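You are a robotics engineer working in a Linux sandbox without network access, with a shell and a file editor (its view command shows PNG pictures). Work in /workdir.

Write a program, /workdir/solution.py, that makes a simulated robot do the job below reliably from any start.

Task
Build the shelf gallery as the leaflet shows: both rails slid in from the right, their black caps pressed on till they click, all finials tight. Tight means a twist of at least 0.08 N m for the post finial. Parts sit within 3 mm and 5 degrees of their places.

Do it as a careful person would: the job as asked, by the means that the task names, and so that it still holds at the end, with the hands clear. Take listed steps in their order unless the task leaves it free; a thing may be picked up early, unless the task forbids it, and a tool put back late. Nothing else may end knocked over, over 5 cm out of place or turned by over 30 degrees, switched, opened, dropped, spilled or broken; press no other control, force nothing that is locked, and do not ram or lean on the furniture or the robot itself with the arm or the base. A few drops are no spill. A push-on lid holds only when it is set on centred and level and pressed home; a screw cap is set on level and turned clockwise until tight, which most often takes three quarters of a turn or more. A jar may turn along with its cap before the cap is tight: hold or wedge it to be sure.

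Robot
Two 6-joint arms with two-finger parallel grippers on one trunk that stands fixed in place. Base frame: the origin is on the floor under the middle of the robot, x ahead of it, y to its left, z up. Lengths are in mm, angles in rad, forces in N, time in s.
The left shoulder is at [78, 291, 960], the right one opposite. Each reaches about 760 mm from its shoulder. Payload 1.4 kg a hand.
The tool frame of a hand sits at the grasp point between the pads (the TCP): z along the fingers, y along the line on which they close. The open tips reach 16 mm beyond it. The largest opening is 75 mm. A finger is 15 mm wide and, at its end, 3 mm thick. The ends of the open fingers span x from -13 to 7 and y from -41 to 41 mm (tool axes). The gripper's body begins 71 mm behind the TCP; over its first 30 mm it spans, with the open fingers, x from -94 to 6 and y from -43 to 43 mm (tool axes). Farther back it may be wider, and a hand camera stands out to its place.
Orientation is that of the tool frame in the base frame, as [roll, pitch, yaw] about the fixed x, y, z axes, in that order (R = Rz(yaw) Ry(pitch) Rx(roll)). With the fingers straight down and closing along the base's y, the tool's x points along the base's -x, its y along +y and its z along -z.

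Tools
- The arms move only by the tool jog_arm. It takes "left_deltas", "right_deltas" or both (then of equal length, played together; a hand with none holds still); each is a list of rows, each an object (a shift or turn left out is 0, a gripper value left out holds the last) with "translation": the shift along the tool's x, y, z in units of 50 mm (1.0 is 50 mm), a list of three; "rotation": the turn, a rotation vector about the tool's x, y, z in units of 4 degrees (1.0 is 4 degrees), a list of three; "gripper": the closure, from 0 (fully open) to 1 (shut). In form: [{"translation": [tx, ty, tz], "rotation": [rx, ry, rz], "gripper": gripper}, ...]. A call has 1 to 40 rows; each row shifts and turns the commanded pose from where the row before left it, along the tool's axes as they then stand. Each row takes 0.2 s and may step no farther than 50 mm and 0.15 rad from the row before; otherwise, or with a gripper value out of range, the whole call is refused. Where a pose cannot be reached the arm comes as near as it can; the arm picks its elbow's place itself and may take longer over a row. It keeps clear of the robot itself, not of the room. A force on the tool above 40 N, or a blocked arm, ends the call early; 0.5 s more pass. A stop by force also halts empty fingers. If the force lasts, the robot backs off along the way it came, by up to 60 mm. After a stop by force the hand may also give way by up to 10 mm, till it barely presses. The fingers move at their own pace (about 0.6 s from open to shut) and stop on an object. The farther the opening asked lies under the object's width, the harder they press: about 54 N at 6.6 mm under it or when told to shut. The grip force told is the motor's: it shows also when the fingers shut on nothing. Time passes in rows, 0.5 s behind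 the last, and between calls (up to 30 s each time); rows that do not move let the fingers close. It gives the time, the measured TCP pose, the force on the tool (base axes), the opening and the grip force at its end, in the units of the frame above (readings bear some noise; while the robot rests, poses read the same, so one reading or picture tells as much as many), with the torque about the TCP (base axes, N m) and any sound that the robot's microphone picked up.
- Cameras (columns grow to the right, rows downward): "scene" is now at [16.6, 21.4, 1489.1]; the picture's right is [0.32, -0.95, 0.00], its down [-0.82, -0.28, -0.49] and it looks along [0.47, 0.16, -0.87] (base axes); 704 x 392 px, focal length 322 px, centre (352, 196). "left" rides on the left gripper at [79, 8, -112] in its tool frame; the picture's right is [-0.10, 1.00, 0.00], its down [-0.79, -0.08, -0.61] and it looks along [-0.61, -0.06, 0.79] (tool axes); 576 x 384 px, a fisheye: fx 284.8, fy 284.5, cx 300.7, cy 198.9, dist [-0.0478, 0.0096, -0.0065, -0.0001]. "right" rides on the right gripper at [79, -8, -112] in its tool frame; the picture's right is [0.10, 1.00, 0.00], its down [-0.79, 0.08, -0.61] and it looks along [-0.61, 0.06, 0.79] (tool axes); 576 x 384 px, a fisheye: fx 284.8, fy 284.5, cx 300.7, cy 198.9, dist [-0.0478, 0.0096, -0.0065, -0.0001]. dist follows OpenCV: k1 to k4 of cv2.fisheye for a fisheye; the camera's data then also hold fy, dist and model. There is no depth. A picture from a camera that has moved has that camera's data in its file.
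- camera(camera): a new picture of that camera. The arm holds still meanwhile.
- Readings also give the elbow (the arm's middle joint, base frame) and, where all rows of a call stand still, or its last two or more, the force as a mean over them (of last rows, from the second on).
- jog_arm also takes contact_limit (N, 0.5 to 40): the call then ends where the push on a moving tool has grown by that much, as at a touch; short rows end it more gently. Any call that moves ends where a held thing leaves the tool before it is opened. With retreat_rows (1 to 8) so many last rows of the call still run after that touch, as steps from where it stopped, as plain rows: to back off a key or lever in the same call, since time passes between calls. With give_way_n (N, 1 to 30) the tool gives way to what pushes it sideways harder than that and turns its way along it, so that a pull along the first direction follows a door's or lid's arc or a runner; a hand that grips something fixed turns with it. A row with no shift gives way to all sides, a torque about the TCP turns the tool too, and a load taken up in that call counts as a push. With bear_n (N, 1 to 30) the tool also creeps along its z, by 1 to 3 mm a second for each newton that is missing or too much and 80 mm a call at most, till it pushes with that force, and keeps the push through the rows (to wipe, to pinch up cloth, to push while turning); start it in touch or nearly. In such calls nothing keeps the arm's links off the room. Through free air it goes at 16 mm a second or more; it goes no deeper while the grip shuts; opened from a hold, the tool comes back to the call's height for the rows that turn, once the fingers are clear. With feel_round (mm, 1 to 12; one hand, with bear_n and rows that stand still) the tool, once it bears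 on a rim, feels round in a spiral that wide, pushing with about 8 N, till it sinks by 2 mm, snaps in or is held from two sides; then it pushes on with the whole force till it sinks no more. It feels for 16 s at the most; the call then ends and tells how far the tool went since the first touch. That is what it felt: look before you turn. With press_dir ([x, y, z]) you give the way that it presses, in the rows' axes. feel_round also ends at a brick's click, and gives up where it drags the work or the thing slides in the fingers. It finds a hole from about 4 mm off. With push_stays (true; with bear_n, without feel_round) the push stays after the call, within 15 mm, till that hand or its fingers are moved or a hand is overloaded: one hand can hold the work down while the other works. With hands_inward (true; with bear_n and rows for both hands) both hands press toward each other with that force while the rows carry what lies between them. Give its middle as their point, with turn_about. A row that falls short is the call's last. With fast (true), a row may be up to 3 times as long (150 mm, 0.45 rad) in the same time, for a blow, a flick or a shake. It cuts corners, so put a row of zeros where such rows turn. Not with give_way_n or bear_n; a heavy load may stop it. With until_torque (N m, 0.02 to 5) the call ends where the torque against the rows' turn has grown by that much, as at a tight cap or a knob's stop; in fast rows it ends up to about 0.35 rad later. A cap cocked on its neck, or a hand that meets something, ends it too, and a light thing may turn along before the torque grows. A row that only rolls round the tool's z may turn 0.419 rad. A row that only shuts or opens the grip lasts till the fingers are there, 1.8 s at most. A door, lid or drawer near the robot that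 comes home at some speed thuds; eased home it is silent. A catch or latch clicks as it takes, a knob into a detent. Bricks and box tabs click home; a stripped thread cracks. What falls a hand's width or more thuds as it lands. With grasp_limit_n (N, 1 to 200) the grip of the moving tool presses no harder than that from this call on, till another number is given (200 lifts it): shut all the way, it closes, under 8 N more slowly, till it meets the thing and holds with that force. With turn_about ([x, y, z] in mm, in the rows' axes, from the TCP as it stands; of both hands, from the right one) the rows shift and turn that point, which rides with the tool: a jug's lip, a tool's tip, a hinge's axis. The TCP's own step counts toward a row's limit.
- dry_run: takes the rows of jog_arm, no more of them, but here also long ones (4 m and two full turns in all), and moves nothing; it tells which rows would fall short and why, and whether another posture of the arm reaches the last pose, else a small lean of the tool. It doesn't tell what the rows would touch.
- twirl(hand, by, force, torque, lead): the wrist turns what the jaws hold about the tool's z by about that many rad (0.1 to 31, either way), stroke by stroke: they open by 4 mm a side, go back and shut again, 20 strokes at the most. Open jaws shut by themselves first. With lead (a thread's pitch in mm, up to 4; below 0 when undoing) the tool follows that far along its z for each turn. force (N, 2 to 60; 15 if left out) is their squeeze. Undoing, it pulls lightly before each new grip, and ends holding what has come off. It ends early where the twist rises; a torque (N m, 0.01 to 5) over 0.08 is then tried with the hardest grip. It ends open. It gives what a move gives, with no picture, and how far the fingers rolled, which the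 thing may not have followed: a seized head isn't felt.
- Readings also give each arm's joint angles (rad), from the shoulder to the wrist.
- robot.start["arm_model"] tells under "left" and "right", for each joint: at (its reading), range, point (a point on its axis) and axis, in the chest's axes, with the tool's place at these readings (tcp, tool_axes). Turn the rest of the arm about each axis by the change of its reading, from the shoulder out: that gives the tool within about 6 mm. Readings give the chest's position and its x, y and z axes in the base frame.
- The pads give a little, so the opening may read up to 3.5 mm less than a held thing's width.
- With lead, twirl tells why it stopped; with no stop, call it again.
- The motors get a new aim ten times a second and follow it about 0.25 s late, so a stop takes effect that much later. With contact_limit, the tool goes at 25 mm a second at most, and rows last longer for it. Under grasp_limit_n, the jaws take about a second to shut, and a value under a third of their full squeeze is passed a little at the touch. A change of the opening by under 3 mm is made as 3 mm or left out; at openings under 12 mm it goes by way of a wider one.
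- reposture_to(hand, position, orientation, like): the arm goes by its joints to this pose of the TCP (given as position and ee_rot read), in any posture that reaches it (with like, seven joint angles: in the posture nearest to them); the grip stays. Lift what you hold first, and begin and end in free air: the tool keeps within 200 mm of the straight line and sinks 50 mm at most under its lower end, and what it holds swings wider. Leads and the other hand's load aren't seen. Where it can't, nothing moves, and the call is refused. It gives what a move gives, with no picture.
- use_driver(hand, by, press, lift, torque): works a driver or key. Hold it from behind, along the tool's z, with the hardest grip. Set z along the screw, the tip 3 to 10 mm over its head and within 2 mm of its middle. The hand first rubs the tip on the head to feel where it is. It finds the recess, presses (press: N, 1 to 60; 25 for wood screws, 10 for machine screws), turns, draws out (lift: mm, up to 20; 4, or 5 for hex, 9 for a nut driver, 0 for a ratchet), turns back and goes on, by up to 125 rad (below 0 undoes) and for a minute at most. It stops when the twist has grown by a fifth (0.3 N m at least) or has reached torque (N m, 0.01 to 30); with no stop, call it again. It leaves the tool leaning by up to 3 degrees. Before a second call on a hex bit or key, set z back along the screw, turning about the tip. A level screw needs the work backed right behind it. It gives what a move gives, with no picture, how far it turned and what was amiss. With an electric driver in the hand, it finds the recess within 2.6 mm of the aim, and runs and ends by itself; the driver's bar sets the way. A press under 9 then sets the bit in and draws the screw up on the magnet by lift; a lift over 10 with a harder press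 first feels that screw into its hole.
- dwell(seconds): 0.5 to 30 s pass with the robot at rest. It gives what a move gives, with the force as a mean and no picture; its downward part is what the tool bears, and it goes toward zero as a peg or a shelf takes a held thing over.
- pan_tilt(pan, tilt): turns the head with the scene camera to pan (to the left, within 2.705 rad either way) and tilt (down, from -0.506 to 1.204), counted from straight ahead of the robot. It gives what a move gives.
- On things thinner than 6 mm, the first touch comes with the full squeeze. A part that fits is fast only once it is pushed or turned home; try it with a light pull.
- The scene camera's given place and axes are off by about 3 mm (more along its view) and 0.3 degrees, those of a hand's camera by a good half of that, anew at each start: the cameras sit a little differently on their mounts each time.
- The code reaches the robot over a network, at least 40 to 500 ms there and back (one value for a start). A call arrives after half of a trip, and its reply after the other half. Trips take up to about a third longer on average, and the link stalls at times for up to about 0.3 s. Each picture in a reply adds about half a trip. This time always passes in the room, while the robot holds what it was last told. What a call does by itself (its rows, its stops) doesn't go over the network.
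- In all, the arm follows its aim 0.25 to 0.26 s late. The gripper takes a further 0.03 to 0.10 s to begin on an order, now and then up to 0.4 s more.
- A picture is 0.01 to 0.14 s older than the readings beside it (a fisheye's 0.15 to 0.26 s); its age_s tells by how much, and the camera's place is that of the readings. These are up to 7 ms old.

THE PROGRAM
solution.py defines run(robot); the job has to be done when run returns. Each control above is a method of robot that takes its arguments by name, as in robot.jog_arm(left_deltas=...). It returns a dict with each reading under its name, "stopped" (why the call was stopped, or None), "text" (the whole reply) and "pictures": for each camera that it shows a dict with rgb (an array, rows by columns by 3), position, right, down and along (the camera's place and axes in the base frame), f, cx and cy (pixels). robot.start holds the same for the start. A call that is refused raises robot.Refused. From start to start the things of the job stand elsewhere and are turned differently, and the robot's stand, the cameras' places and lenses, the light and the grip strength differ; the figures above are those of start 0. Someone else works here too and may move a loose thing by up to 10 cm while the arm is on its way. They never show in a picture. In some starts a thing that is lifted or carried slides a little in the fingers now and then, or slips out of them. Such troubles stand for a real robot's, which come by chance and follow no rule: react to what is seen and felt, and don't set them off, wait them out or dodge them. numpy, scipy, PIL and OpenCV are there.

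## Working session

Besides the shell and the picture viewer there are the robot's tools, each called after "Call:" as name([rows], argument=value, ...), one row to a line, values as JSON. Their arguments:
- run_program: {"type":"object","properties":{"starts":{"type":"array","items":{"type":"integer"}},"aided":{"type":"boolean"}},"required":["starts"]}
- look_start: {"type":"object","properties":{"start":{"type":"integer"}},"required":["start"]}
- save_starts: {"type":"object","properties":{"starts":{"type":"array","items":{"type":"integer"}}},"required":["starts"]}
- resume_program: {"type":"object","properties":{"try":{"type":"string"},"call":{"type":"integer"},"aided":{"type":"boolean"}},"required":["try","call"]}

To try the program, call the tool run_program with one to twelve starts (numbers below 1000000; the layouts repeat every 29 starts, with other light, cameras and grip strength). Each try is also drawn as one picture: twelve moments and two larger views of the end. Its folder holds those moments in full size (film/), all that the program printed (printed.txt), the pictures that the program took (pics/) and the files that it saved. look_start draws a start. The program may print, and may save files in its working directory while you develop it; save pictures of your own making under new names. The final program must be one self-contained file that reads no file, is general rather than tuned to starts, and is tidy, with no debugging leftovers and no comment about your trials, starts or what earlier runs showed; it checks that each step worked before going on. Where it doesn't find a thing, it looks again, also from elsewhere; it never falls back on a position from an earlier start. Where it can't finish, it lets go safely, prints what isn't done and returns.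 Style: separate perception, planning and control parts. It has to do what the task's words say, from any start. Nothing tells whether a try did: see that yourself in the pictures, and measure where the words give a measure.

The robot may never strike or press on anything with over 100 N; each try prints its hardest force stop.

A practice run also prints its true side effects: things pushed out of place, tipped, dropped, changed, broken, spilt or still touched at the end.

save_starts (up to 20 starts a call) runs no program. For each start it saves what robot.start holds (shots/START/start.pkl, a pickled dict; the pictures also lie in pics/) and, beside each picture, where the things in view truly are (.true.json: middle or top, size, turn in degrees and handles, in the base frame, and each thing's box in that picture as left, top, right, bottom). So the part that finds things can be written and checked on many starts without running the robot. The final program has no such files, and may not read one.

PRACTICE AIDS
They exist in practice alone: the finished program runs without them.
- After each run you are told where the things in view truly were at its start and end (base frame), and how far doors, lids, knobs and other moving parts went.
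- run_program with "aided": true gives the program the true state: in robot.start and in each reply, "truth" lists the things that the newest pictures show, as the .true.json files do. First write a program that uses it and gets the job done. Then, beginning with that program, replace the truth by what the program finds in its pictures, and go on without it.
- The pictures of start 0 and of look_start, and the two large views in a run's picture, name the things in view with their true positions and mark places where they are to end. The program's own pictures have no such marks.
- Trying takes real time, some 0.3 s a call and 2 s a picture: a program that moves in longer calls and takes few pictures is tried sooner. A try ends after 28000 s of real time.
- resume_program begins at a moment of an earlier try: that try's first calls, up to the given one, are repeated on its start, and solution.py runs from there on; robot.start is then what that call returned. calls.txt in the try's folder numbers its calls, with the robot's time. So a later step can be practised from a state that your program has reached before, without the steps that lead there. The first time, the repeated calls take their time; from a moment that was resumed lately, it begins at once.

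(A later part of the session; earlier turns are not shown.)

```bash
cd /workdir && cat lg.sh && N=12 ./lg.sh 054 2>&1 | cut -c1-220 | head -120
```

```text
#!/bin/bash
# lg.sh RUN : setbacks of each start;  lg.sh RUN START from to : log lines
cd /workdir
if [ -z "$2" ]; then for d in runs/$1_start*; do echo "== $d $(tail -1 $d/log.txt | cut -c1-90)"; grep -E "^\[[0-9]+\] ([a-z][a-z0-9 ]*: |CRASH|FAILED| +MOVED| +! (stopped|heard: [^s]))" $d/log.txt | grep -v "Not done" | cut -c1-130 | head -${N:-12}; done
else awk -F'[][]' -v a=$3 -v b=$4 '$2>=a && $2<=b' runs/$1_start$2/log.txt | grep -v refind | cut -c1-${W:-170}; fi
== runs/054_start117 [1536] The shelf gallery is built.
[839] finial 4: the fingers are held off the finial
== runs/054_start127 [2031] The shelf gallery is built.
[713] finial 4: the fingers missed the finial
[1342]    MOVED finial 11.0 [-11.8  -0.6  -1.6  -0.8   3.1  -0.3]
[1383] finial 2: the fingers are held off the finial
[1467] finial 2: the fingers are held off the finial
[1678]    ! stopped in row 22 (left hand): the held thing left the tool; the commanded pose is now the measured one
[1680] finial 2: stopped in row 22 (left hand): the held thing left the tool; the commanded pose is now the measured one
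== runs/054_start128 [1507] The shelf gallery is built.
[767]    MOVED finial 6.2 [ 2.5 -1.2  5.6 -0.9 -0.3 -0.1]
[1109]    MOVED finial 6.1 [-0.1 -3.   5.3 -0.2 -0.2 -0. ]
== runs/054_start133 [1439] The shelf gallery is built.
[1049]    MOVED finial 6.7 [ 0.4 -7.5 -2.2 -4.2  0.1 -0.4]
== runs/054_start134 [2234] The shelf gallery is built.
[459] cap of the upper rail: the cap is not where it was
[624] cap of the upper rail: the cap did not snap on
[715] cap of the upper rail: the cap is not where it was
[797] cap of the upper rail: the cap is not where it was
[879] cap of the upper rail: the cap is not where it was
[1523] finial 3: the finial does not go over its stud
[1918] finial 5: a finial had to be drawn nearer first
== runs/054_start135 [1517] The shelf gallery is built.
[1234] finial 5: the finial is not where it was
== runs/054_start142 [1980] The shelf gallery is built.
[140]    ! heard: thud
[140]    ! stopped in row 16 (left hand): the held thing left the tool; the commanded pose is now the measured one
[142] post 5: the post slipped out of the fingers
[796] finial 5: the fingers are held off the finial
[983]    ! stopped in row 25 (left hand): the held thing left the tool; the commanded pose is now the measured one
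[985] finial 5: stopped in row 25 (left hand): the held thing left the tool; the commanded pose is now the measured one
[1659] finial 1: a finial had to be drawn nearer first
```

```bash
cd /workdir && wc -l src/*.py && cat src/ORDER
```

```text
   243 src/arm.py
   185 src/bench.py
   142 src/calib.py
    36 src/cam.py
   218 src/edges.py
   312 src/fitting.py
   266 src/grasp.py
   192 src/handle.py
   108 src/job.py
   189 src/kin.py
    86 src/parts.py
   227 src/room.py
   444 src/scene.py
   144 src/solid.py
  2792 total
kin cam solid edges parts calib scene room grasp arm bench handle fitting job
```

```bash
cd /workdir && ./lg.sh 054 134 380 1000 | cut -c1-160 | head -120
```

```text
[385]    grip [-1.1 -0.1  0.5  0.2 -0.2 -0. ] gap 6.8
[399]     #51 sight_held l board 0.72/432 [ 0.8 -0.  -0.1 -0.1  0.1 -0. ] rail 0.70/114 [ 1.5 -0.4  0.7  0.5  0.   0.2] cams 1.3
[399]     # held err [ 2.7 -0.4 -0.9]
[416]     #52 sight_held l board 0.79/153 [ 0.3 -1.3 -0.5  0.5  0.5 -0.3] rail 0.79/38 [-0.5  0.2 -0.   0.   0.4  0.1] cams
[416]     # held err [ 4.5 -0.2 -1.8]
[416]    threaded [[  0.4  -0.  217.9]
[423]     #53 sight_in_seat l board 0.83/206 [ 0.7  0.4  0.8 -0.   0.1  0.2] rail's head 0.85/19 [-1.6  1.7 -2.5  0.1 -0.1 -0. ] cams
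[423]     #54 shaft_goes_on l shaft behind a supposed head 0.00/40 [0. 0. 0. 0. 0. 0.] cams
[423]     #55 sight_in_seat l board 0.83/206 [0.8 0.3 0.7 0.  0.1 0.1] rail's head 0.00/19 [0. 0. 0. 0. 0. 0.] cams
[423]     #56 sight_in_seat l board 0.83/206 [ 0.8  0.1  0.6 -0.   0.1  0.2] rail's head 0.85/19 [-1.3  2.   5.1  0.1 -0.1 -0. ] cams
[423]     #57 shaft_goes_on l shaft behind a supposed head 0.00/40 [0. 0. 0. 0. 0. 0.] cams
[423]     #58 sight_in_seat l board 0.83/206 [0.8 0.3 0.8 0.  0.1 0.1] rail's head 0.00/19 [0. 0. 0. 0. 0. 0.] cams
[423]     #59 sight_in_seat l board 0.83/206 [0.9 0.3 0.8 0.  0.1 0.1] rail's head 0.16/21 [ 1.2 -1.1 -0.8 -0.   0.   0. ] cams
[423]   inspect upper rail 196.9 TRUE [ -0.2  -0.1 -32.5] yaw -90 tilt 90 board [499.0, 145.0]
[427]     #60 gauge l board 0.86/199 [ 0.1  0.2 -1.3 -0.2  0.   0.5] cams
[455]     #61 sight_in_seat l board 0.79/344 [ 0.4 -0.1  1.1  0.2  0.1 -0.1] rail's head 0.87/12 [ 0.3 -0.3  0.3  0.   0.   0. ] cams
[455]     #62 shaft_goes_on l shaft behind a supposed head 0.00/38 [0. 0. 0. 0. 0. 0.] cams
[455]     #63 sight_in_seat l board 0.79/347 [ 0.4 -0.1  1.2  0.2  0.1 -0.1] rail's head 0.00/19 [0. 0. 0. 0. 0. 0.] cams
[455]     #64 sight_in_seat l board 0.79/348 [ 0.5 -0.1  1.2  0.2  0.1 -0.1] rail's head 0.00/19 [0. 0. 0. 0. 0. 0.] cams
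[455]   inspect upper rail -0.3 TRUE [-0.2 -0.1 -0.5] yaw -90 tilt 90 board [499.0, 145.0]
[455] DONE upper rail t=882 TRUE [-0.2 -0.1 -0.5] yaw -90 tilt 90 board [499.0, 145.0]
[455]   take cap lying [322.6 316.  746.2] left lean 42 (np.float64(15.2),)
[459]     #65 sight_lying l cap 0.06/28 [ 1.2  2.5 -0.  -0.  -0.   1.3] cams
[459] cap of the upper rail: the cap is not where it was
[459] SETBACK in <lambda> fit_cap fetch take2 take
[537] SURVEY {'board': 1, 'post holder': 1, 'rail rest': 1, 'cap rest': 1, 'rail': 2, 'post': 5, 'finial': 5, 'cap': 2} board [491.1 141.3] 88.8
[537]   take cap lying [348.6 328.3 745.4] left lean 42 (np.float64(15.2),)
[541]     #68 sight_lying l cap 0.91/28 [-1.4 -2.3  0.7  0.   0.   0.1] cams
[548]    grip [ 2.1 -0.3 -0.4  0.1  0.5 -0. ] gap 14.4
[562]   set down cap upright [ 333.  -251.9  742. ]
[562]   take cap upright [ 333.  -251.9  742. ] right lean 18 (np.float64(15.2),)
[569]     #69 sight_lying r cap 0.90/20 [1.  3.  0.3 0.  0.  0.1] cams
[575]    grip [ 0.5 -0.2  0.6  0.1  0.   0.2] gap 14.4
[587]     #70 sight_held r board 0.75/545 [-1.7  0.8  0.3 -0.1  0.1 -0.1] cap 0.65/22 [ 0.7  0.2 -2.2 -0.7 -9.6  0.3] cams 2.0
[587]     # held err [ 0.  -0.8  1.2]
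[591]     #71 gauge l board 0.78/299 [ 1.7 -1.1  1.1  0.1  0.2 -0.1] cams
[596]    hold 63.5 lean 0 [-0.1  0.8  1.9 -0.1 -0.2  0.1] 7.2
[604]    slipped on [  7.7  -0.5 -16.2   0.6   0.3   2.2] False backing [ 2.   1.1  1.  -0.   0.2 -0. ]
[606]     # lags r lag 40/0.10 dq 0.06 l lag 56/0.17 dq 0.15
[607]    pressed 6.0 9.0 [-11.6  -2.6   2.1] [ 2.1 -0.2 -0.4] [-9.7 -0.7  2.2] [10.4 -0.6  2.2]
[607]     # lags r lag 81/0.24 dq 0.14 l lag 80/0.24 dq 0.22
[608]    pressed 14.0 13.1 [-12.4  -5.2   1.5] [ 8.5 -0.6 -1. ] [-16.2   0.7   0.6] [16.  -0.1  2.4]
[608]     # lags r lag 84/0.26 dq 0.16 l lag 99/0.29 dq 0.27
[609]    pressed 15.9 15.9 [-13.2  -5.3   1.6] [10.2 -0.8 -0.3] [-18.3   0.5  -0.1] [18.8 -1.2  3.9]
[610]    borne 17 [-13.   -5.3   1.5] [10.1 -0.6 -0.4] [-17.9  -0.2   0.3] [18.4 -0.2  3.7]
[610]     # lags r lag 83/0.26 dq 0.16 l lag 115/0.34 dq 0.31
[611]    pressed 15.9 18.8 [-13.   -5.3   1.4] [11.8 -1.  -0.4] [-18.4  -0.2  -0.3] [21.4 -2.1  4.7]
[612]    borne 20 [-11.9  -5.3   1.4] [12.2 -1.  -0.1] [-19.7  -0.4   0.9] [21.5 -0.7  4.6]
[612]     # lags r lag 82/0.27 dq 0.17 l lag 131/0.39 dq 0.36
[613]    pressed 15.9 21.6 [-11.9  -5.2   1.3] [13.7 -1.5  0.3] [-20.   -0.6   0.9] [24.1  1.7  5. ]
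[614]    borne 23 [-10.   -6.7   1.2] [13.7 -1.8  0.2] [-21.9   1.6   1.7] [24.3  0.7  4.8]
[614]     # lags r lag 47/0.19 dq 0.11 l lag 82/0.25 dq 0.23
[615]     # lags r lag 23/0.11 dq 0.06 l lag 50/0.15 dq 0.14
[616]     # lags r lag 3/0.04 dq 0.06 l lag 15/0.05 dq 0.05
[624] cap of the upper rail: the cap did not snap on
[624] SETBACK in <lambda> fit_cap squeeze
[637]   set down cap upright [356.2   1.  748. ]
[711] SURVEY {'board': 1, 'post holder': 1, 'rail rest': 1, 'cap rest': 1, 'rail': 2, 'post': 5, 'finial': 5, 'cap': 2} board [491.1 139.9] 88.6
[711]   take cap upright [355.6   1.7 747.9] right lean 30 (np.float64(15.2),)
[715]     #74 sight_lying r cap 0.00/22 [0. 0. 0. 0. 0. 0.] cams
[715] cap of the upper rail: the cap is not where it was
[715] SETBACK in <lambda> fit_cap fetch take2 take
[793] SURVEY {'board': 1, 'post holder': 1, 'rail rest': 1, 'cap rest': 1, 'rail': 2, 'post': 5, 'finial': 5, 'cap': 2} board [491.2 140.8] 88.7
[793]   take cap lying [538.6 -52.3 762.3] right lean 31 (np.float64(15.2),)
[797]     #77 sight_lying r cap 0.28/20 [-5.   0.5 -0.1 -0.  -0.  -6.1] cams
[797] cap of the upper rail: the cap is not where it was
[797] SETBACK in <lambda> fit_cap fetch take2 take
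[875] SURVEY {'board': 1, 'post holder': 1, 'rail rest': 1, 'cap rest': 1, 'rail': 2, 'post': 5, 'finial': 5, 'cap': 2} board [491.4 139.9] 88.5
[875]   take cap lying [541.3 -51.9 761.9] right lean 54 (34.0, 26.0)
[879]     #80 sight_lying r cap 0.15/16 [-3.5  1.7  0.2 -0.   0.   5.7] cams
[879] cap of the upper rail: the cap is not where it was
[879] SETBACK in <lambda> fit_cap fetch <genexpr> haul take2 take
[957] SURVEY {'board': 1, 'post holder': 1, 'rail rest': 1, 'cap rest': 1, 'rail': 2, 'post': 5, 'finial': 5, 'cap': 2} board [491.1 139.6] 88.6
[957]   take cap upright [321.5 -49.5 748. ] right lean 30 (np.float64(15.2),)
[961]     #83 sight_lying r cap 0.98/27 [-1.8  2.4  0.3  0.  -0.   0.3] cams
[966]    grip [0.2 0.2 0.9 0.  0.1 0.1] gap 14.4
[983]     #84 sight_held r board 0.80/995 [-0.   1.6  1.7 -0.1  0.2  0.2] cap 0.68/46 [ 0.4  0.1 -2.1 -0.1 -1.2 -0.2] cams 1.1 2.2
[983]     # held err [-0.6 -0.7  0.2]
[988]     #85 gauge l board 0.79/276 [ 1.9  0.5  0.6 -0.2  0.2  0.1] cams
[993]    hold 47.49999999999994 lean 4 [ 0.5 -0.6  0.8  0.3  0.   0.1] 7.2
```

```bash
cd /workdir && cat src/job.py src/fitting.py
```

```text
# ----------------------------------------------------------------------------
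# The job: the leaflet's steps in their order, and getting over setbacks
# ----------------------------------------------------------------------------
class Job(Fitter):
    TRIES = 8

    @property
    def troubles(self):
        """Besides setbacks: calls that the robot refuses, and sums that fail on what a view shows."""
        return Setback, self.robot.Refused, ValueError, IndexError, ArithmeticError, cv2.error

    def steps(self):
        """Posts and finials go on from the end that is harder to reach."""
        def reach(seat):
            return min(np.linalg.norm((self.board.pose @ seat.pose)[:3, 3] - base) for base in ARM_BASE.values())

        order = -1 if self.board is not None and reach(POST_SEATS[-1]) > reach(POST_SEATS[0]) else 1
        return POST_SEATS[::order] + [RAIL_SEATS[0], CAP_SEATS[0], RAIL_SEATS[1], CAP_SEATS[1]] + FINIAL_SEATS[::order]

    def persist(self, name, step):
        """Works at a step, looking again where something is astray, till it is done. Returns whether it is."""
        trouble, self.shunned = None, []
        for tried in range(self.TRIES):
            try:
                if trouble is not None:
                    self.recover(trouble, tried)
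                step()
                return True
            except self.troubles as setback:
                print("%s: %s" % (name, setback))
                trouble = setback
        return False

    def gather(self):
        """Draws nearer the parts that are hard to reach, or will be once the gallery stands."""
        for arm in self.arms.values():
            self.put_down(arm)
        far = [t for t in self.things if t.kind in CATCH_POINTS and not self.within_reach(t)]
        if sum(self.haul(part) for part in far):
            self.survey()

    def finish(self, seat):
        fit = {POST: self.fit_post, RAIL: self.fit_rail, CAP: self.fit_cap, FINIAL: self.fit_finial}[seat.kind]
        done = self.persist(seat.name, lambda: seat in self.fast or fit(seat))
        if done:
            self.fast.add(seat)
        return done

    def check_rails(self):
        """The capped rails can still slide a little, so they are pushed home till both are seen to be there."""
        for _ in range(3):
            if not any([self.push_home(seat, 1.2) for seat in RAIL_SEATS]):
                return

    def clear(self, arm):
        """Takes the load off a hand; an empty one is drawn back from what it touches."""
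        if arm.held is not None and arm.empty():
            part, arm.held = arm.held, None
            self.place(part, None if part.seat is None else max(part.seat.out(inverse(self.board.pose) @ part.pose), 0))
        arm.relax()
        if arm.held is None:
            if not arm.empty():
                arm.open(min(arm.gap + FINGER_ROOM, arm.OPEN))
            if self.room(arm).hand_clearance(arm.pose[None], arm.gap)[0] < 15:
                arm.move(plan_standoff(self.room(arm), arm.pose, arm.gap), 0.25)

    def put_down(self, arm):
        """Lays the part in the hand, if any, on a free spot."""
        for T, stance in resting_places(arm.held, self.things, self.clutter, self.area) if arm.held else ():
            with contextlib.suppress(Setback):
                return self.rest(arm, T, stance)

    def recover(self, trouble, tried):
        """Frees the hands. A part in the hand gets a second go before it is put down and taken anew."""
        for arm in self.arms.values():
            self.shunned.append(arm.pose)
            self.clear(arm)
        holders = [arm for arm in self.arms.values() if arm.held is not None]
        if holders and tried % 2 == 0:
            self.put_down(holders[0])
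        if isinstance(trouble, Astray) or tried > 1:
            self.survey()

    def work(self):
        for _ in range(3):
            with contextlib.suppress(*self.troubles):
                self.survey()
                break
        if self.clutter is not None:
            self.persist("gathering", self.gather)
            if all(self.finish(seat) for seat in self.steps()) and not self.persist("rails", self.check_rails):
                self.fast -= set(RAIL_SEATS)

    def stand_back(self):
        for step, arm in itertools.product((self.clear, self.put_down, self.park), self.arms.values()):
            with contextlib.suppress(*self.troubles):
                step(arm)


def run(robot):
    job = Job(robot)
    job.work()
    if job.clutter is not None:
        job.stand_back()
    missing = [seat.name for seat in job.steps() if seat not in job.fast]
    print("Not done: " + ", ".join(missing) if missing else "The shelf gallery is built.")


# ----------------------------------------------------------------------------
# Control: fitting each kind of part
# ----------------------------------------------------------------------------
CAP_FORCES = (6, 14, 17, 20, 23)
FINIAL_GRIP, FINIAL_TWIST = 35.0, 0.14
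SEATED = 2.0


class Fitter(Handler):
    """A `frame` is the board's pose as one arm finds it."""

    def fit_post(self, seat):
        """The tenon's corner goes in first, is drawn into the socket's corner, and the post is then set upright."""
        frame, post = self.board.pose, self.seated(seat)
        if post is not None and seat.out(post.local) < SEATED:
            return
        arm = self.fetch(seat, lambda room: rate_grasps(room, GRASPS[POST], [frame @ seat.pose]))
        post, home = arm.held, seat.at(0, self.best_spin(arm, seat, (0, math.pi), (0, 40)))

        def tool(corner, tilt, inset, height):
            R = rot_exp(np.cross(UP, unit(corner)) * math.radians(tilt))
            return frame @ home @ pose(R, corner * (6.1 - inset) + UP * (TENON + height) - R @ corner * 5.7) @ inverse(post.local)

        corners = vec((1, 1, 0), (1, -1, 0), (-1, 1, 0), (-1, -1, 0))
        stages = [np.array([tool(c, 8, 3.5, height) for c in corners]) for height in (0, 25)]
        corner = corners[rate_tools(self.room(arm, alone=True), stages, arm.gap, 0.0).argmin()]
        self.travel(arm, tool(corner, 8, 3.5, 25))
        arm.settle(tool(corner, 8, 3.5, 9), 1.5, 2, pace=0.25)
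        frame = self.gauge(arm, apply(frame @ home, [UP * (TENON + h) for h in (2, 14, 35)]), UP, 1.4)
        inward, foot = (frame @ home)[:3, :3] @ unit(corner), apply(frame @ home, UP * TENON)
        with self.entering(arm, seat):
            arm.settle(tool(corner, 8, 3.5, 3), 1.0, 4)
            arm.press(Push(tool(corner, 8, 3.5, -1), -3 * UP, foot), Push(tool(corner, 8, 0, -3), 3 * inward - 3 * UP, foot),
                      Push(tool(corner, 0, 0.4, -8), inward - 3 * UP, foot), pause=4)
            print('   post in', d6(frame @ home, post.pose))
            if seat.out(inverse(frame) @ post.pose) > TENON - 3:
                arm.feel(Push(tool(corner, 0, 0.4, -3), -3 * UP, foot), 5.0)
            arm.press(*[Push(tool(corner, 0, 0.4, -TENON), -force * UP, foot) for force in (8, 2)], pause=2)
            print('   post', d6(frame @ home, post.pose))
            if seat.out(inverse(frame) @ post.pose) > 8:
                raise Setback("the post did not go into its socket")
        self.let_go(arm, POST_WIDTH + FINGER_ROOM, 0.0)
        if self.inspect(arm, post) > SEATED:
            raise Setback("the post stands proud of its socket")

    def fit_rail(self, seat):
        """A hand threads the rail through the first posts, lets go, and pushes it home by its head."""
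        arm = None if self.seated(seat) else self.thread_rail(seat)
        for _ in range(4):
            arm = self.push_home(seat, SEATED, arm)
            if arm is None:
                return
        raise Setback("the rail does not go home")

    def push_home(self, seat, tolerance, observer=None):
        """Pushes on a rail's head if it is seen to stand out by more than the tolerance; returns the arm that did."""
        rail = self.seated(seat)
        nearest = min(self.arms.values(), key=lambda arm: np.linalg.norm(rail.pose[:3, 3] - ARM_BASE[arm.side]))
        out = self.inspect(observer or nearest, rail)
        if out < tolerance:
            return None
        stages = [left for left in (150, 75) if left < out - 20] + [0]
        arm, pushes = self.poise(rail, [out] + stages)
        for start, end, left in zip(pushes, pushes[1:], stages):
            self.slide(arm, start.tool, end.tool)
            self.place(rail, left)
        arm.press(pushes[-1].times(4))
        arm.relax()
        arm.move(shifted(arm.pose, -12 * pushes[-1].wrench[:3]), 0.3)
        arm.move(plan_standoff(self.room(arm), arm.pose, arm.gap), 0.3)
        return arm

    def thread_rail(self, seat):
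        """Two posts bear the rail when it is let go; beyond them it finds the holes better by itself."""
        frame, before_post = self.board.pose, RAIL_LENGTH - RAIL_HEAD
        stages = (before_post + 10, before_post - 151)
        arm = self.fetch(seat, lambda room: rate_grasps(room, GRASPS[RAIL], [frame @ seat.at(out) for out in stages]))
        rail, spin = arm.held, self.best_spin(arm, seat, np.radians(ALL_ROUND), stages)

        def tool(out):
            return frame @ seat.at(out, spin) @ inverse(rail.local)

        self.travel(arm, tool(before_post + 30))
        arm.settle(tool(before_post + 14), 1.5, 2, pace=0.25)
        frame = self.gauge(arm, apply(frame @ seat.pose, [UP * (RAIL_HEAD - d) for d in (2, 14, 40)]), frame[:3, 0])
        self.make_way(arm, [tool(out) for out in np.linspace(*stages, 6)])
        with self.entering(arm, seat):
            arm.settle(tool(before_post + 4), 1.0, 4)
            self.slide(arm, tool(before_post + 4), tool(stages[1]))
            holes = apply(frame @ seat.pose, [UP * (RAIL_HEAD + d) for d in (-20, 8, 88)])
            frame = self.gauge(arm, holes, frame[:3, 0], 2.5)
            print('   threaded', apply(inverse(rail.pose) @ frame @ seat.pose, [UP * (RAIL_HEAD + d) for d in (8, 88)]))
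            if np.abs(apply(inverse(rail.pose) @ frame @ seat.pose, [UP * (RAIL_HEAD + d) for d in (8, 88)])[:, :2]).max() > 7:
                raise Astray("the rail missed a post's hole")
        self.let_go(arm, 26.0, seat.out(inverse(frame) @ rail.pose))
        return arm

    def slide(self, arm, start, end):
        """Pushes a rail along in steps too short to move the board; where it sticks, eases off and feels round."""
        way = unit((end - start)[:3, 3])
        for share in np.linspace(0, 1, int(pose_gap(start, end)[0] / 12) + 2)[1:]:
            T = blend(start, end, share)
            for radius in (2.0, 4.0, 6.0, None):
                arm.press(Push(T, 0.4 * way), pace=0.25)
                lag = (T - arm.pose)[:3, 3] @ way
                if lag < 7:
                    break
                print('   slide', d6(T, arm.pose), 'lag %.1f' % lag, arm.force, share)
                if radius is None:
                    raise Astray("the rail does not slide")
                arm.move(shifted(T, -(lag + 8) * way), 0.25)
                arm.feel(Push(shifted(T, -lag * way), 0.7 * way), radius)
            arm.trim(shifted(T, -lag * way))

    def poise(self, rail, outs):
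        """Brings the shut fingers of the handier arm behind a rail's head.

        Returns that arm, and pushes of 1 N on the head with the rail so far out."""
        way = self.board.pose[:3, :3] @ -rail.seat.way
        heads = [(self.board.pose @ rail.seat.at(out))[:3, 3] - UP * out / 80 for out in [outs[0] + 12] + outs]
        plans = [(*plan_prod(self.room(arm, [rail], alone=True), heads, way, 6.0), arm) for arm in self.arms.values()]
        cost, tools, arm = min(plans, key=lambda plan: plan[0])
        if not np.isfinite(cost):
            raise Setback("no way to push on the rail's head")
        self.make_way(arm, tools)
        self.travel(arm, plan_standoff(self.room(arm, alone=True), tools[0], 0.0), 0.0)
        believed = self.board.pose
        local = self.gauge(arm, np.array(heads[1:2])) @ inverse(believed)
        arm.settle(local @ tools[0], 1.0, 4, pace=0.25)
        return arm, [Push(local @ T, way, apply(local, head)) for T, head in zip(tools[1:], heads[1:])]

    @contextlib.contextmanager
    def holding(self, arm, rail):
        """While the arm grips a seated rail. Yields a push of 1 N that keeps it home and bears down on it a little."""
        way, gap = self.board.pose[:3, :3] @ -rail.seat.way, RAIL_WIDTH + FINGER_ROOM
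        T = plan_hold(self.room(arm, [rail]), rail, CAP_FORCES[1] * way)
        if T is None:
            raise Setback("no way to hold the rail")
        grasp = inverse(rail.pose) @ T
        self.travel(arm, plan_standoff(self.room(arm, alone=True), T, gap), gap)
        found = self.gauge(arm, apply(rail.pose, [UP * grasp[2, 3]])) @ rail.local
        arm.settle(found @ grasp, 1.0, 4, pace=0.25)
        try:
            arm.grip()
            print('   hold', grasp[2, 3], 'lean %.0f' % math.degrees(math.acos(-T[2, 2])), d6(found @ grasp, arm.pose), arm.gap)
            if abs(arm.gap - RAIL_WIDTH) > 2.5:
                raise Setback("the fingers missed the rail")
            yield Push(found @ grasp, way - 0.25 * UP, apply(found, UP * grasp[2, 3]))
        finally:
            self.let_go(arm, gap)

    def fit_cap(self, seat):
        """One hand slips the cap over the rail's tip and presses till it snaps, while the other holds the rail."""
        frame, rail = self.board.pose, self.seated(RAIL_SEATS[CAP_SEATS.index(seat)])
        way, stages = frame[:3, :3] @ seat.way, (0, CAP_DEPTH + 20)
        arm = self.fetch(seat, lambda room: rate_pressing(room, GRASPS[CAP], [frame @ seat.at(out) for out in stages],
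                                                          -CAP_FORCES[1] * way), ["left" if way[1] > 0 else "right"])
        cap, spin = arm.held, self.best_spin(arm, seat, np.radians(ALL_ROUND), stages, -CAP_FORCES[1] * way)

        def tool(out):
            return frame @ seat.at(out, spin) @ inverse(cap.local)

        def over_tip():
            return seat.out(inverse(frame) @ cap.pose) < CAP_DEPTH - 5

        self.travel(arm, tool(CAP_DEPTH + 20))
        arm.settle(tool(CAP_DEPTH + 9), 1.5, 2, pace=0.25)
        frame = self.gauge(arm, apply(frame @ seat.pose, np.vstack([ring(3, CAP_DEPTH + d, 3) for d in (1, 8)])), way)
        with self.holding(arm.partner, rail) as backing:
            arm.partner.press(backing.times(3))
            with self.entering(arm, seat):
                arm.settle(tool(CAP_DEPTH + 3), 0.6, 6)
                arm.press(Push(tool(6), -0.3 * way), pace=0.1)
                print('   slipped on', d6(tool(0), arm.pose), over_tip(), 'backing', d6(backing.tool, arm.partner.pose))
                if not over_tip():
                    arm.feel(Push(tool(CAP_DEPTH - 3), -way), 5.0)
                    arm.press(Push(tool(3), -way))
                if not over_tip():
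                    raise Setback("the cap does not go over the rail's tip")
                self.squeeze(arm, Push(tool(0), -way, apply(frame @ seat.pose, UP * CAP_DEPTH)), backing)
            self.fast.add(seat)
            self.let_go(arm, 30.0, 0.0)

    def squeeze(self, arm, pressing, backing):
        """Presses ever harder, against the other hand, till a snap is heard."""
        backer, snaps, trouble = arm.partner, arm.snaps, "the cap did not snap on"
        try:
            for wanted in CAP_FORCES:
                force = min(wanted, arm.strongest(pressing))
                counter = min(wanted + 3, backer.strongest(backing) * wanted / min(wanted, CAP_FORCES[1]))
                arm.press_against(pressing.times(force), backing.times(counter))
                print('   pressed %.1f %.1f' % (force, counter), (arm.pose - pressing.tool)[:3, 3] @ self.board.pose[:3, :3], (backer.pose - backing.tool)[:3, 3] @ self.board.pose[:3, :3], arm.force @ self.board.pose[:3, :3], backer.force @ self.board.pose[:3, :3])
                if force < wanted and arm.snaps == snaps:
                    arm.bear(pressing.wrench[:3], wanted)
                    print('   borne', wanted, (arm.pose - pressing.tool)[:3, 3] @ self.board.pose[:3, :3], (backer.pose - backing.tool)[:3, 3] @ self.board.pose[:3, :3], arm.force @ self.board.pose[:3, :3], backer.force @ self.board.pose[:3, :3])
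                if arm.snaps > snaps or pose_gap(backer.pose, backing.tool)[0] > 20:
                    break
            for share in (0.6, 0.3, 0):
                arm.press_against(pressing.times(share * force), backing.times(share * (counter - 3) + 3))
        except Setback as setback:
            trouble = str(setback)
        if arm.snaps == snaps:
            raise Setback(trouble)

    def fit_finial(self, seat):
        """The finial is set on its stud, screwed down in strokes, and tried again once it is seen to be down."""
        if self.seated(seat) is None:
            self.set_on_stud(seat)
        finial, post = self.seated(seat), self.seated(POST_SEATS[FINIAL_SEATS.index(seat)])
        rooms = {side: self.room(arm, [finial, post], alone=True) for side, arm in self.arms.items()}
        side, stroke = plan_stroke(rooms, self.board.pose @ seat.pose)
        if side is None:
            raise Setback("no way to turn the finial")
        arm = self.arms[side]
        print('   stroke', side, 8 * len(stroke) - 8, 'lean %.0f' % math.degrees(math.acos(-stroke[0][2, 2])))
        self.screw(arm, finial, stroke)
        if self.inspect(arm, finial) > SEATED:
            raise Setback("the finial is not down on its post")

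    def set_on_stud(self, seat):
        """The finial first touches the stud's top off centre: it is over the stud once it comes to rest lower than that."""
        frame, stages, top = self.board.pose, (THREAD_LENGTH, 35), STUD_TOP - POST_TOP
        arm = self.fetch(seat, lambda room: rate_grasps(room, GRASPS[FINIAL], [frame @ seat.at(THREAD_LENGTH)]))
        finial, spin = arm.held, self.best_spin(arm, seat, np.radians(ALL_ROUND), stages)

        def tool(out, aside=0.0):
            T = frame @ seat.at(out, spin) @ inverse(finial.local)
            return shifted(T, aside * unit(np.cross(UP, T[:3, :3] @ arm.model.mount[:3, 3])))

        def bearing(aside=0.0):
            return Push(tool(THREAD_LENGTH - 1.5, aside), -1.5 * UP, apply(frame @ seat.pose, 8 * UP))

        def lower(aside=0.0):
            arm.move(shifted(arm.pose, UP * max((tool(14) - arm.pose)[2, 3], 0)), 0.25)
            arm.settle(tool(12.5, aside), 0.7, 5)
            arm.press(bearing(aside), pace=0.15, pause=3)

        self.travel(arm, tool(35))
        arm.settle(tool(16), 1.5, 2, pace=0.25)
        points = apply(frame @ seat.pose, np.vstack([ring(5, h, 3) for h in (7, 14)]))
        frame = self.gauge(arm, points, UP)
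        with self.entering(arm, seat):
            lower(5.0)
            on_top, too_high = arm.pose[2, 3], seat.out(inverse(frame) @ finial.pose) - top
            print('   on top', too_high)
            self.mend_depth(arm, too_high)
            for attempt in range(4):
                lower()
                if on_top - arm.pose[2, 3] < 1.3 and attempt:
                    arm.feel(bearing(), 2.5 + 1.5 * attempt)
                sunk, on_top = on_top - arm.pose[2, 3], max(on_top, arm.pose[2, 3])
                frame = self.gauge(arm, points, UP)
                off = (inverse(frame @ seat.pose) @ finial.pose)[:3, 3]
                print('   set on', off, 'sunk %.1f' % sunk)
                if 1.3 < sunk < 5.5 and np.hypot(*off[:2]) < 4.5:
                    break
            else:
                raise Setback("the finial does not go over its stud")
        self.let_go(arm, FINIAL_WIDTH + FINGER_ROOM, THREAD_LENGTH)

    @staticmethod
    def mend_depth(arm, too_high):
        """A touch has shown the held part lower than believed. Much of that is put down to its distance from the camera."""
        sight = unit(arm.held.middle - (arm.pose @ arm.model.mount)[:3, 3])
        arm.held.pose = shifted(arm.held.pose, sight * (too_high - np.clip(too_high, -1.5, 1.5)) / max(-sight[2], 0.6))

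    def screw(self, arm, finial, stroke):
        """Turns a finial down its thread, and on till two strokes in a row end at once at the twist that counts as tight.

        The grip is so light that the fingers slip before the thread comes to harm."""
        seat, gap = finial.seat, FINIAL_WIDTH + FINGER_ROOM
        tools = self.board.pose @ seat.pose @ stroke
        self.make_way(arm, tools)
        self.travel(arm, plan_standoff(self.room(arm, alone=True), tools[0], gap), gap)
        centre = self.gauge(arm, apply(self.board.pose @ seat.pose, [10 * UP])) @ seat.pose
        tools, axis = centre @ stroke, apply(centre, 10 * UP)
        tools = tools[joint_margin(arm.model.rough_joints(tools)) > 0.01]
        if len(tools) < 2:
            raise Setback("no way to turn the finial")
        step = pose_gap(tools[0], tools[1])[1] / (2 * math.pi)
        turns, needed, stops = 0.0, max(seat.out(finial.local), 0) / THREAD_PITCH + 0.1, 0
        while stops < 2:
            if turns > needed + 4:
                raise Astray("the finial does not get tight")
            off = arm.settle(tools[0], 1.0, 4, pace=0.25)
            if 6 < off < 13 and len(tools) > 3:
                print('   shortened', off, len(tools), np.degrees(arm.q))
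                tools = tools[len(tools) // 5 + 1:]
                off = arm.settle(tools[0], 1.0, 4, pace=0.25)
            if off > 6:
                raise Astray("the fingers are held off the finial")
            before = d6(tools[0], arm.pose)[:3]
            arm.grip(FINIAL_GRIP if turns < needed + 2 else 200.0)
            if abs(arm.gap - FINIAL_WIDTH) > 3.5:
                raise Astray("the fingers missed the finial")
            after = d6(tools[0], arm.pose)[:3]
            pushes = [Push(T, -1.5 * UP * (turns < 1), axis) for T in tools[1:]]
            if turns < needed - step:
                stopped = arm.turn(pushes[:math.ceil((needed - turns) / step)])
            else:
                stopped = arm.turn(pushes, until_torque=FINIAL_TWIST)
            reached = np.argmin([pose_gap(T, arm.pose)[1] for T in tools])
            turns, stops = turns + max(reached, 1) * step, (stops + 1) * (stopped and reached <= 4)
            if turns > needed - step or turns < 0.5 or off > 3: print('   turned %.2f' % turns, stopped, before, after, d6(tools[reached], arm.pose)[:3], arm.gap, arm.reply[arm.side + '_torque'])
            self.place(finial, max(needed - turns, 0) * THREAD_PITCH)
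            arm.relax()
            arm.open(gap)
            if stops < 2:
                arm.glide([arm.aim_for(arm.joints_for(T)) for T in tools[reached::-1]])
        arm.move(plan_standoff(self.room(arm), arm.pose, gap), 0.25)
```

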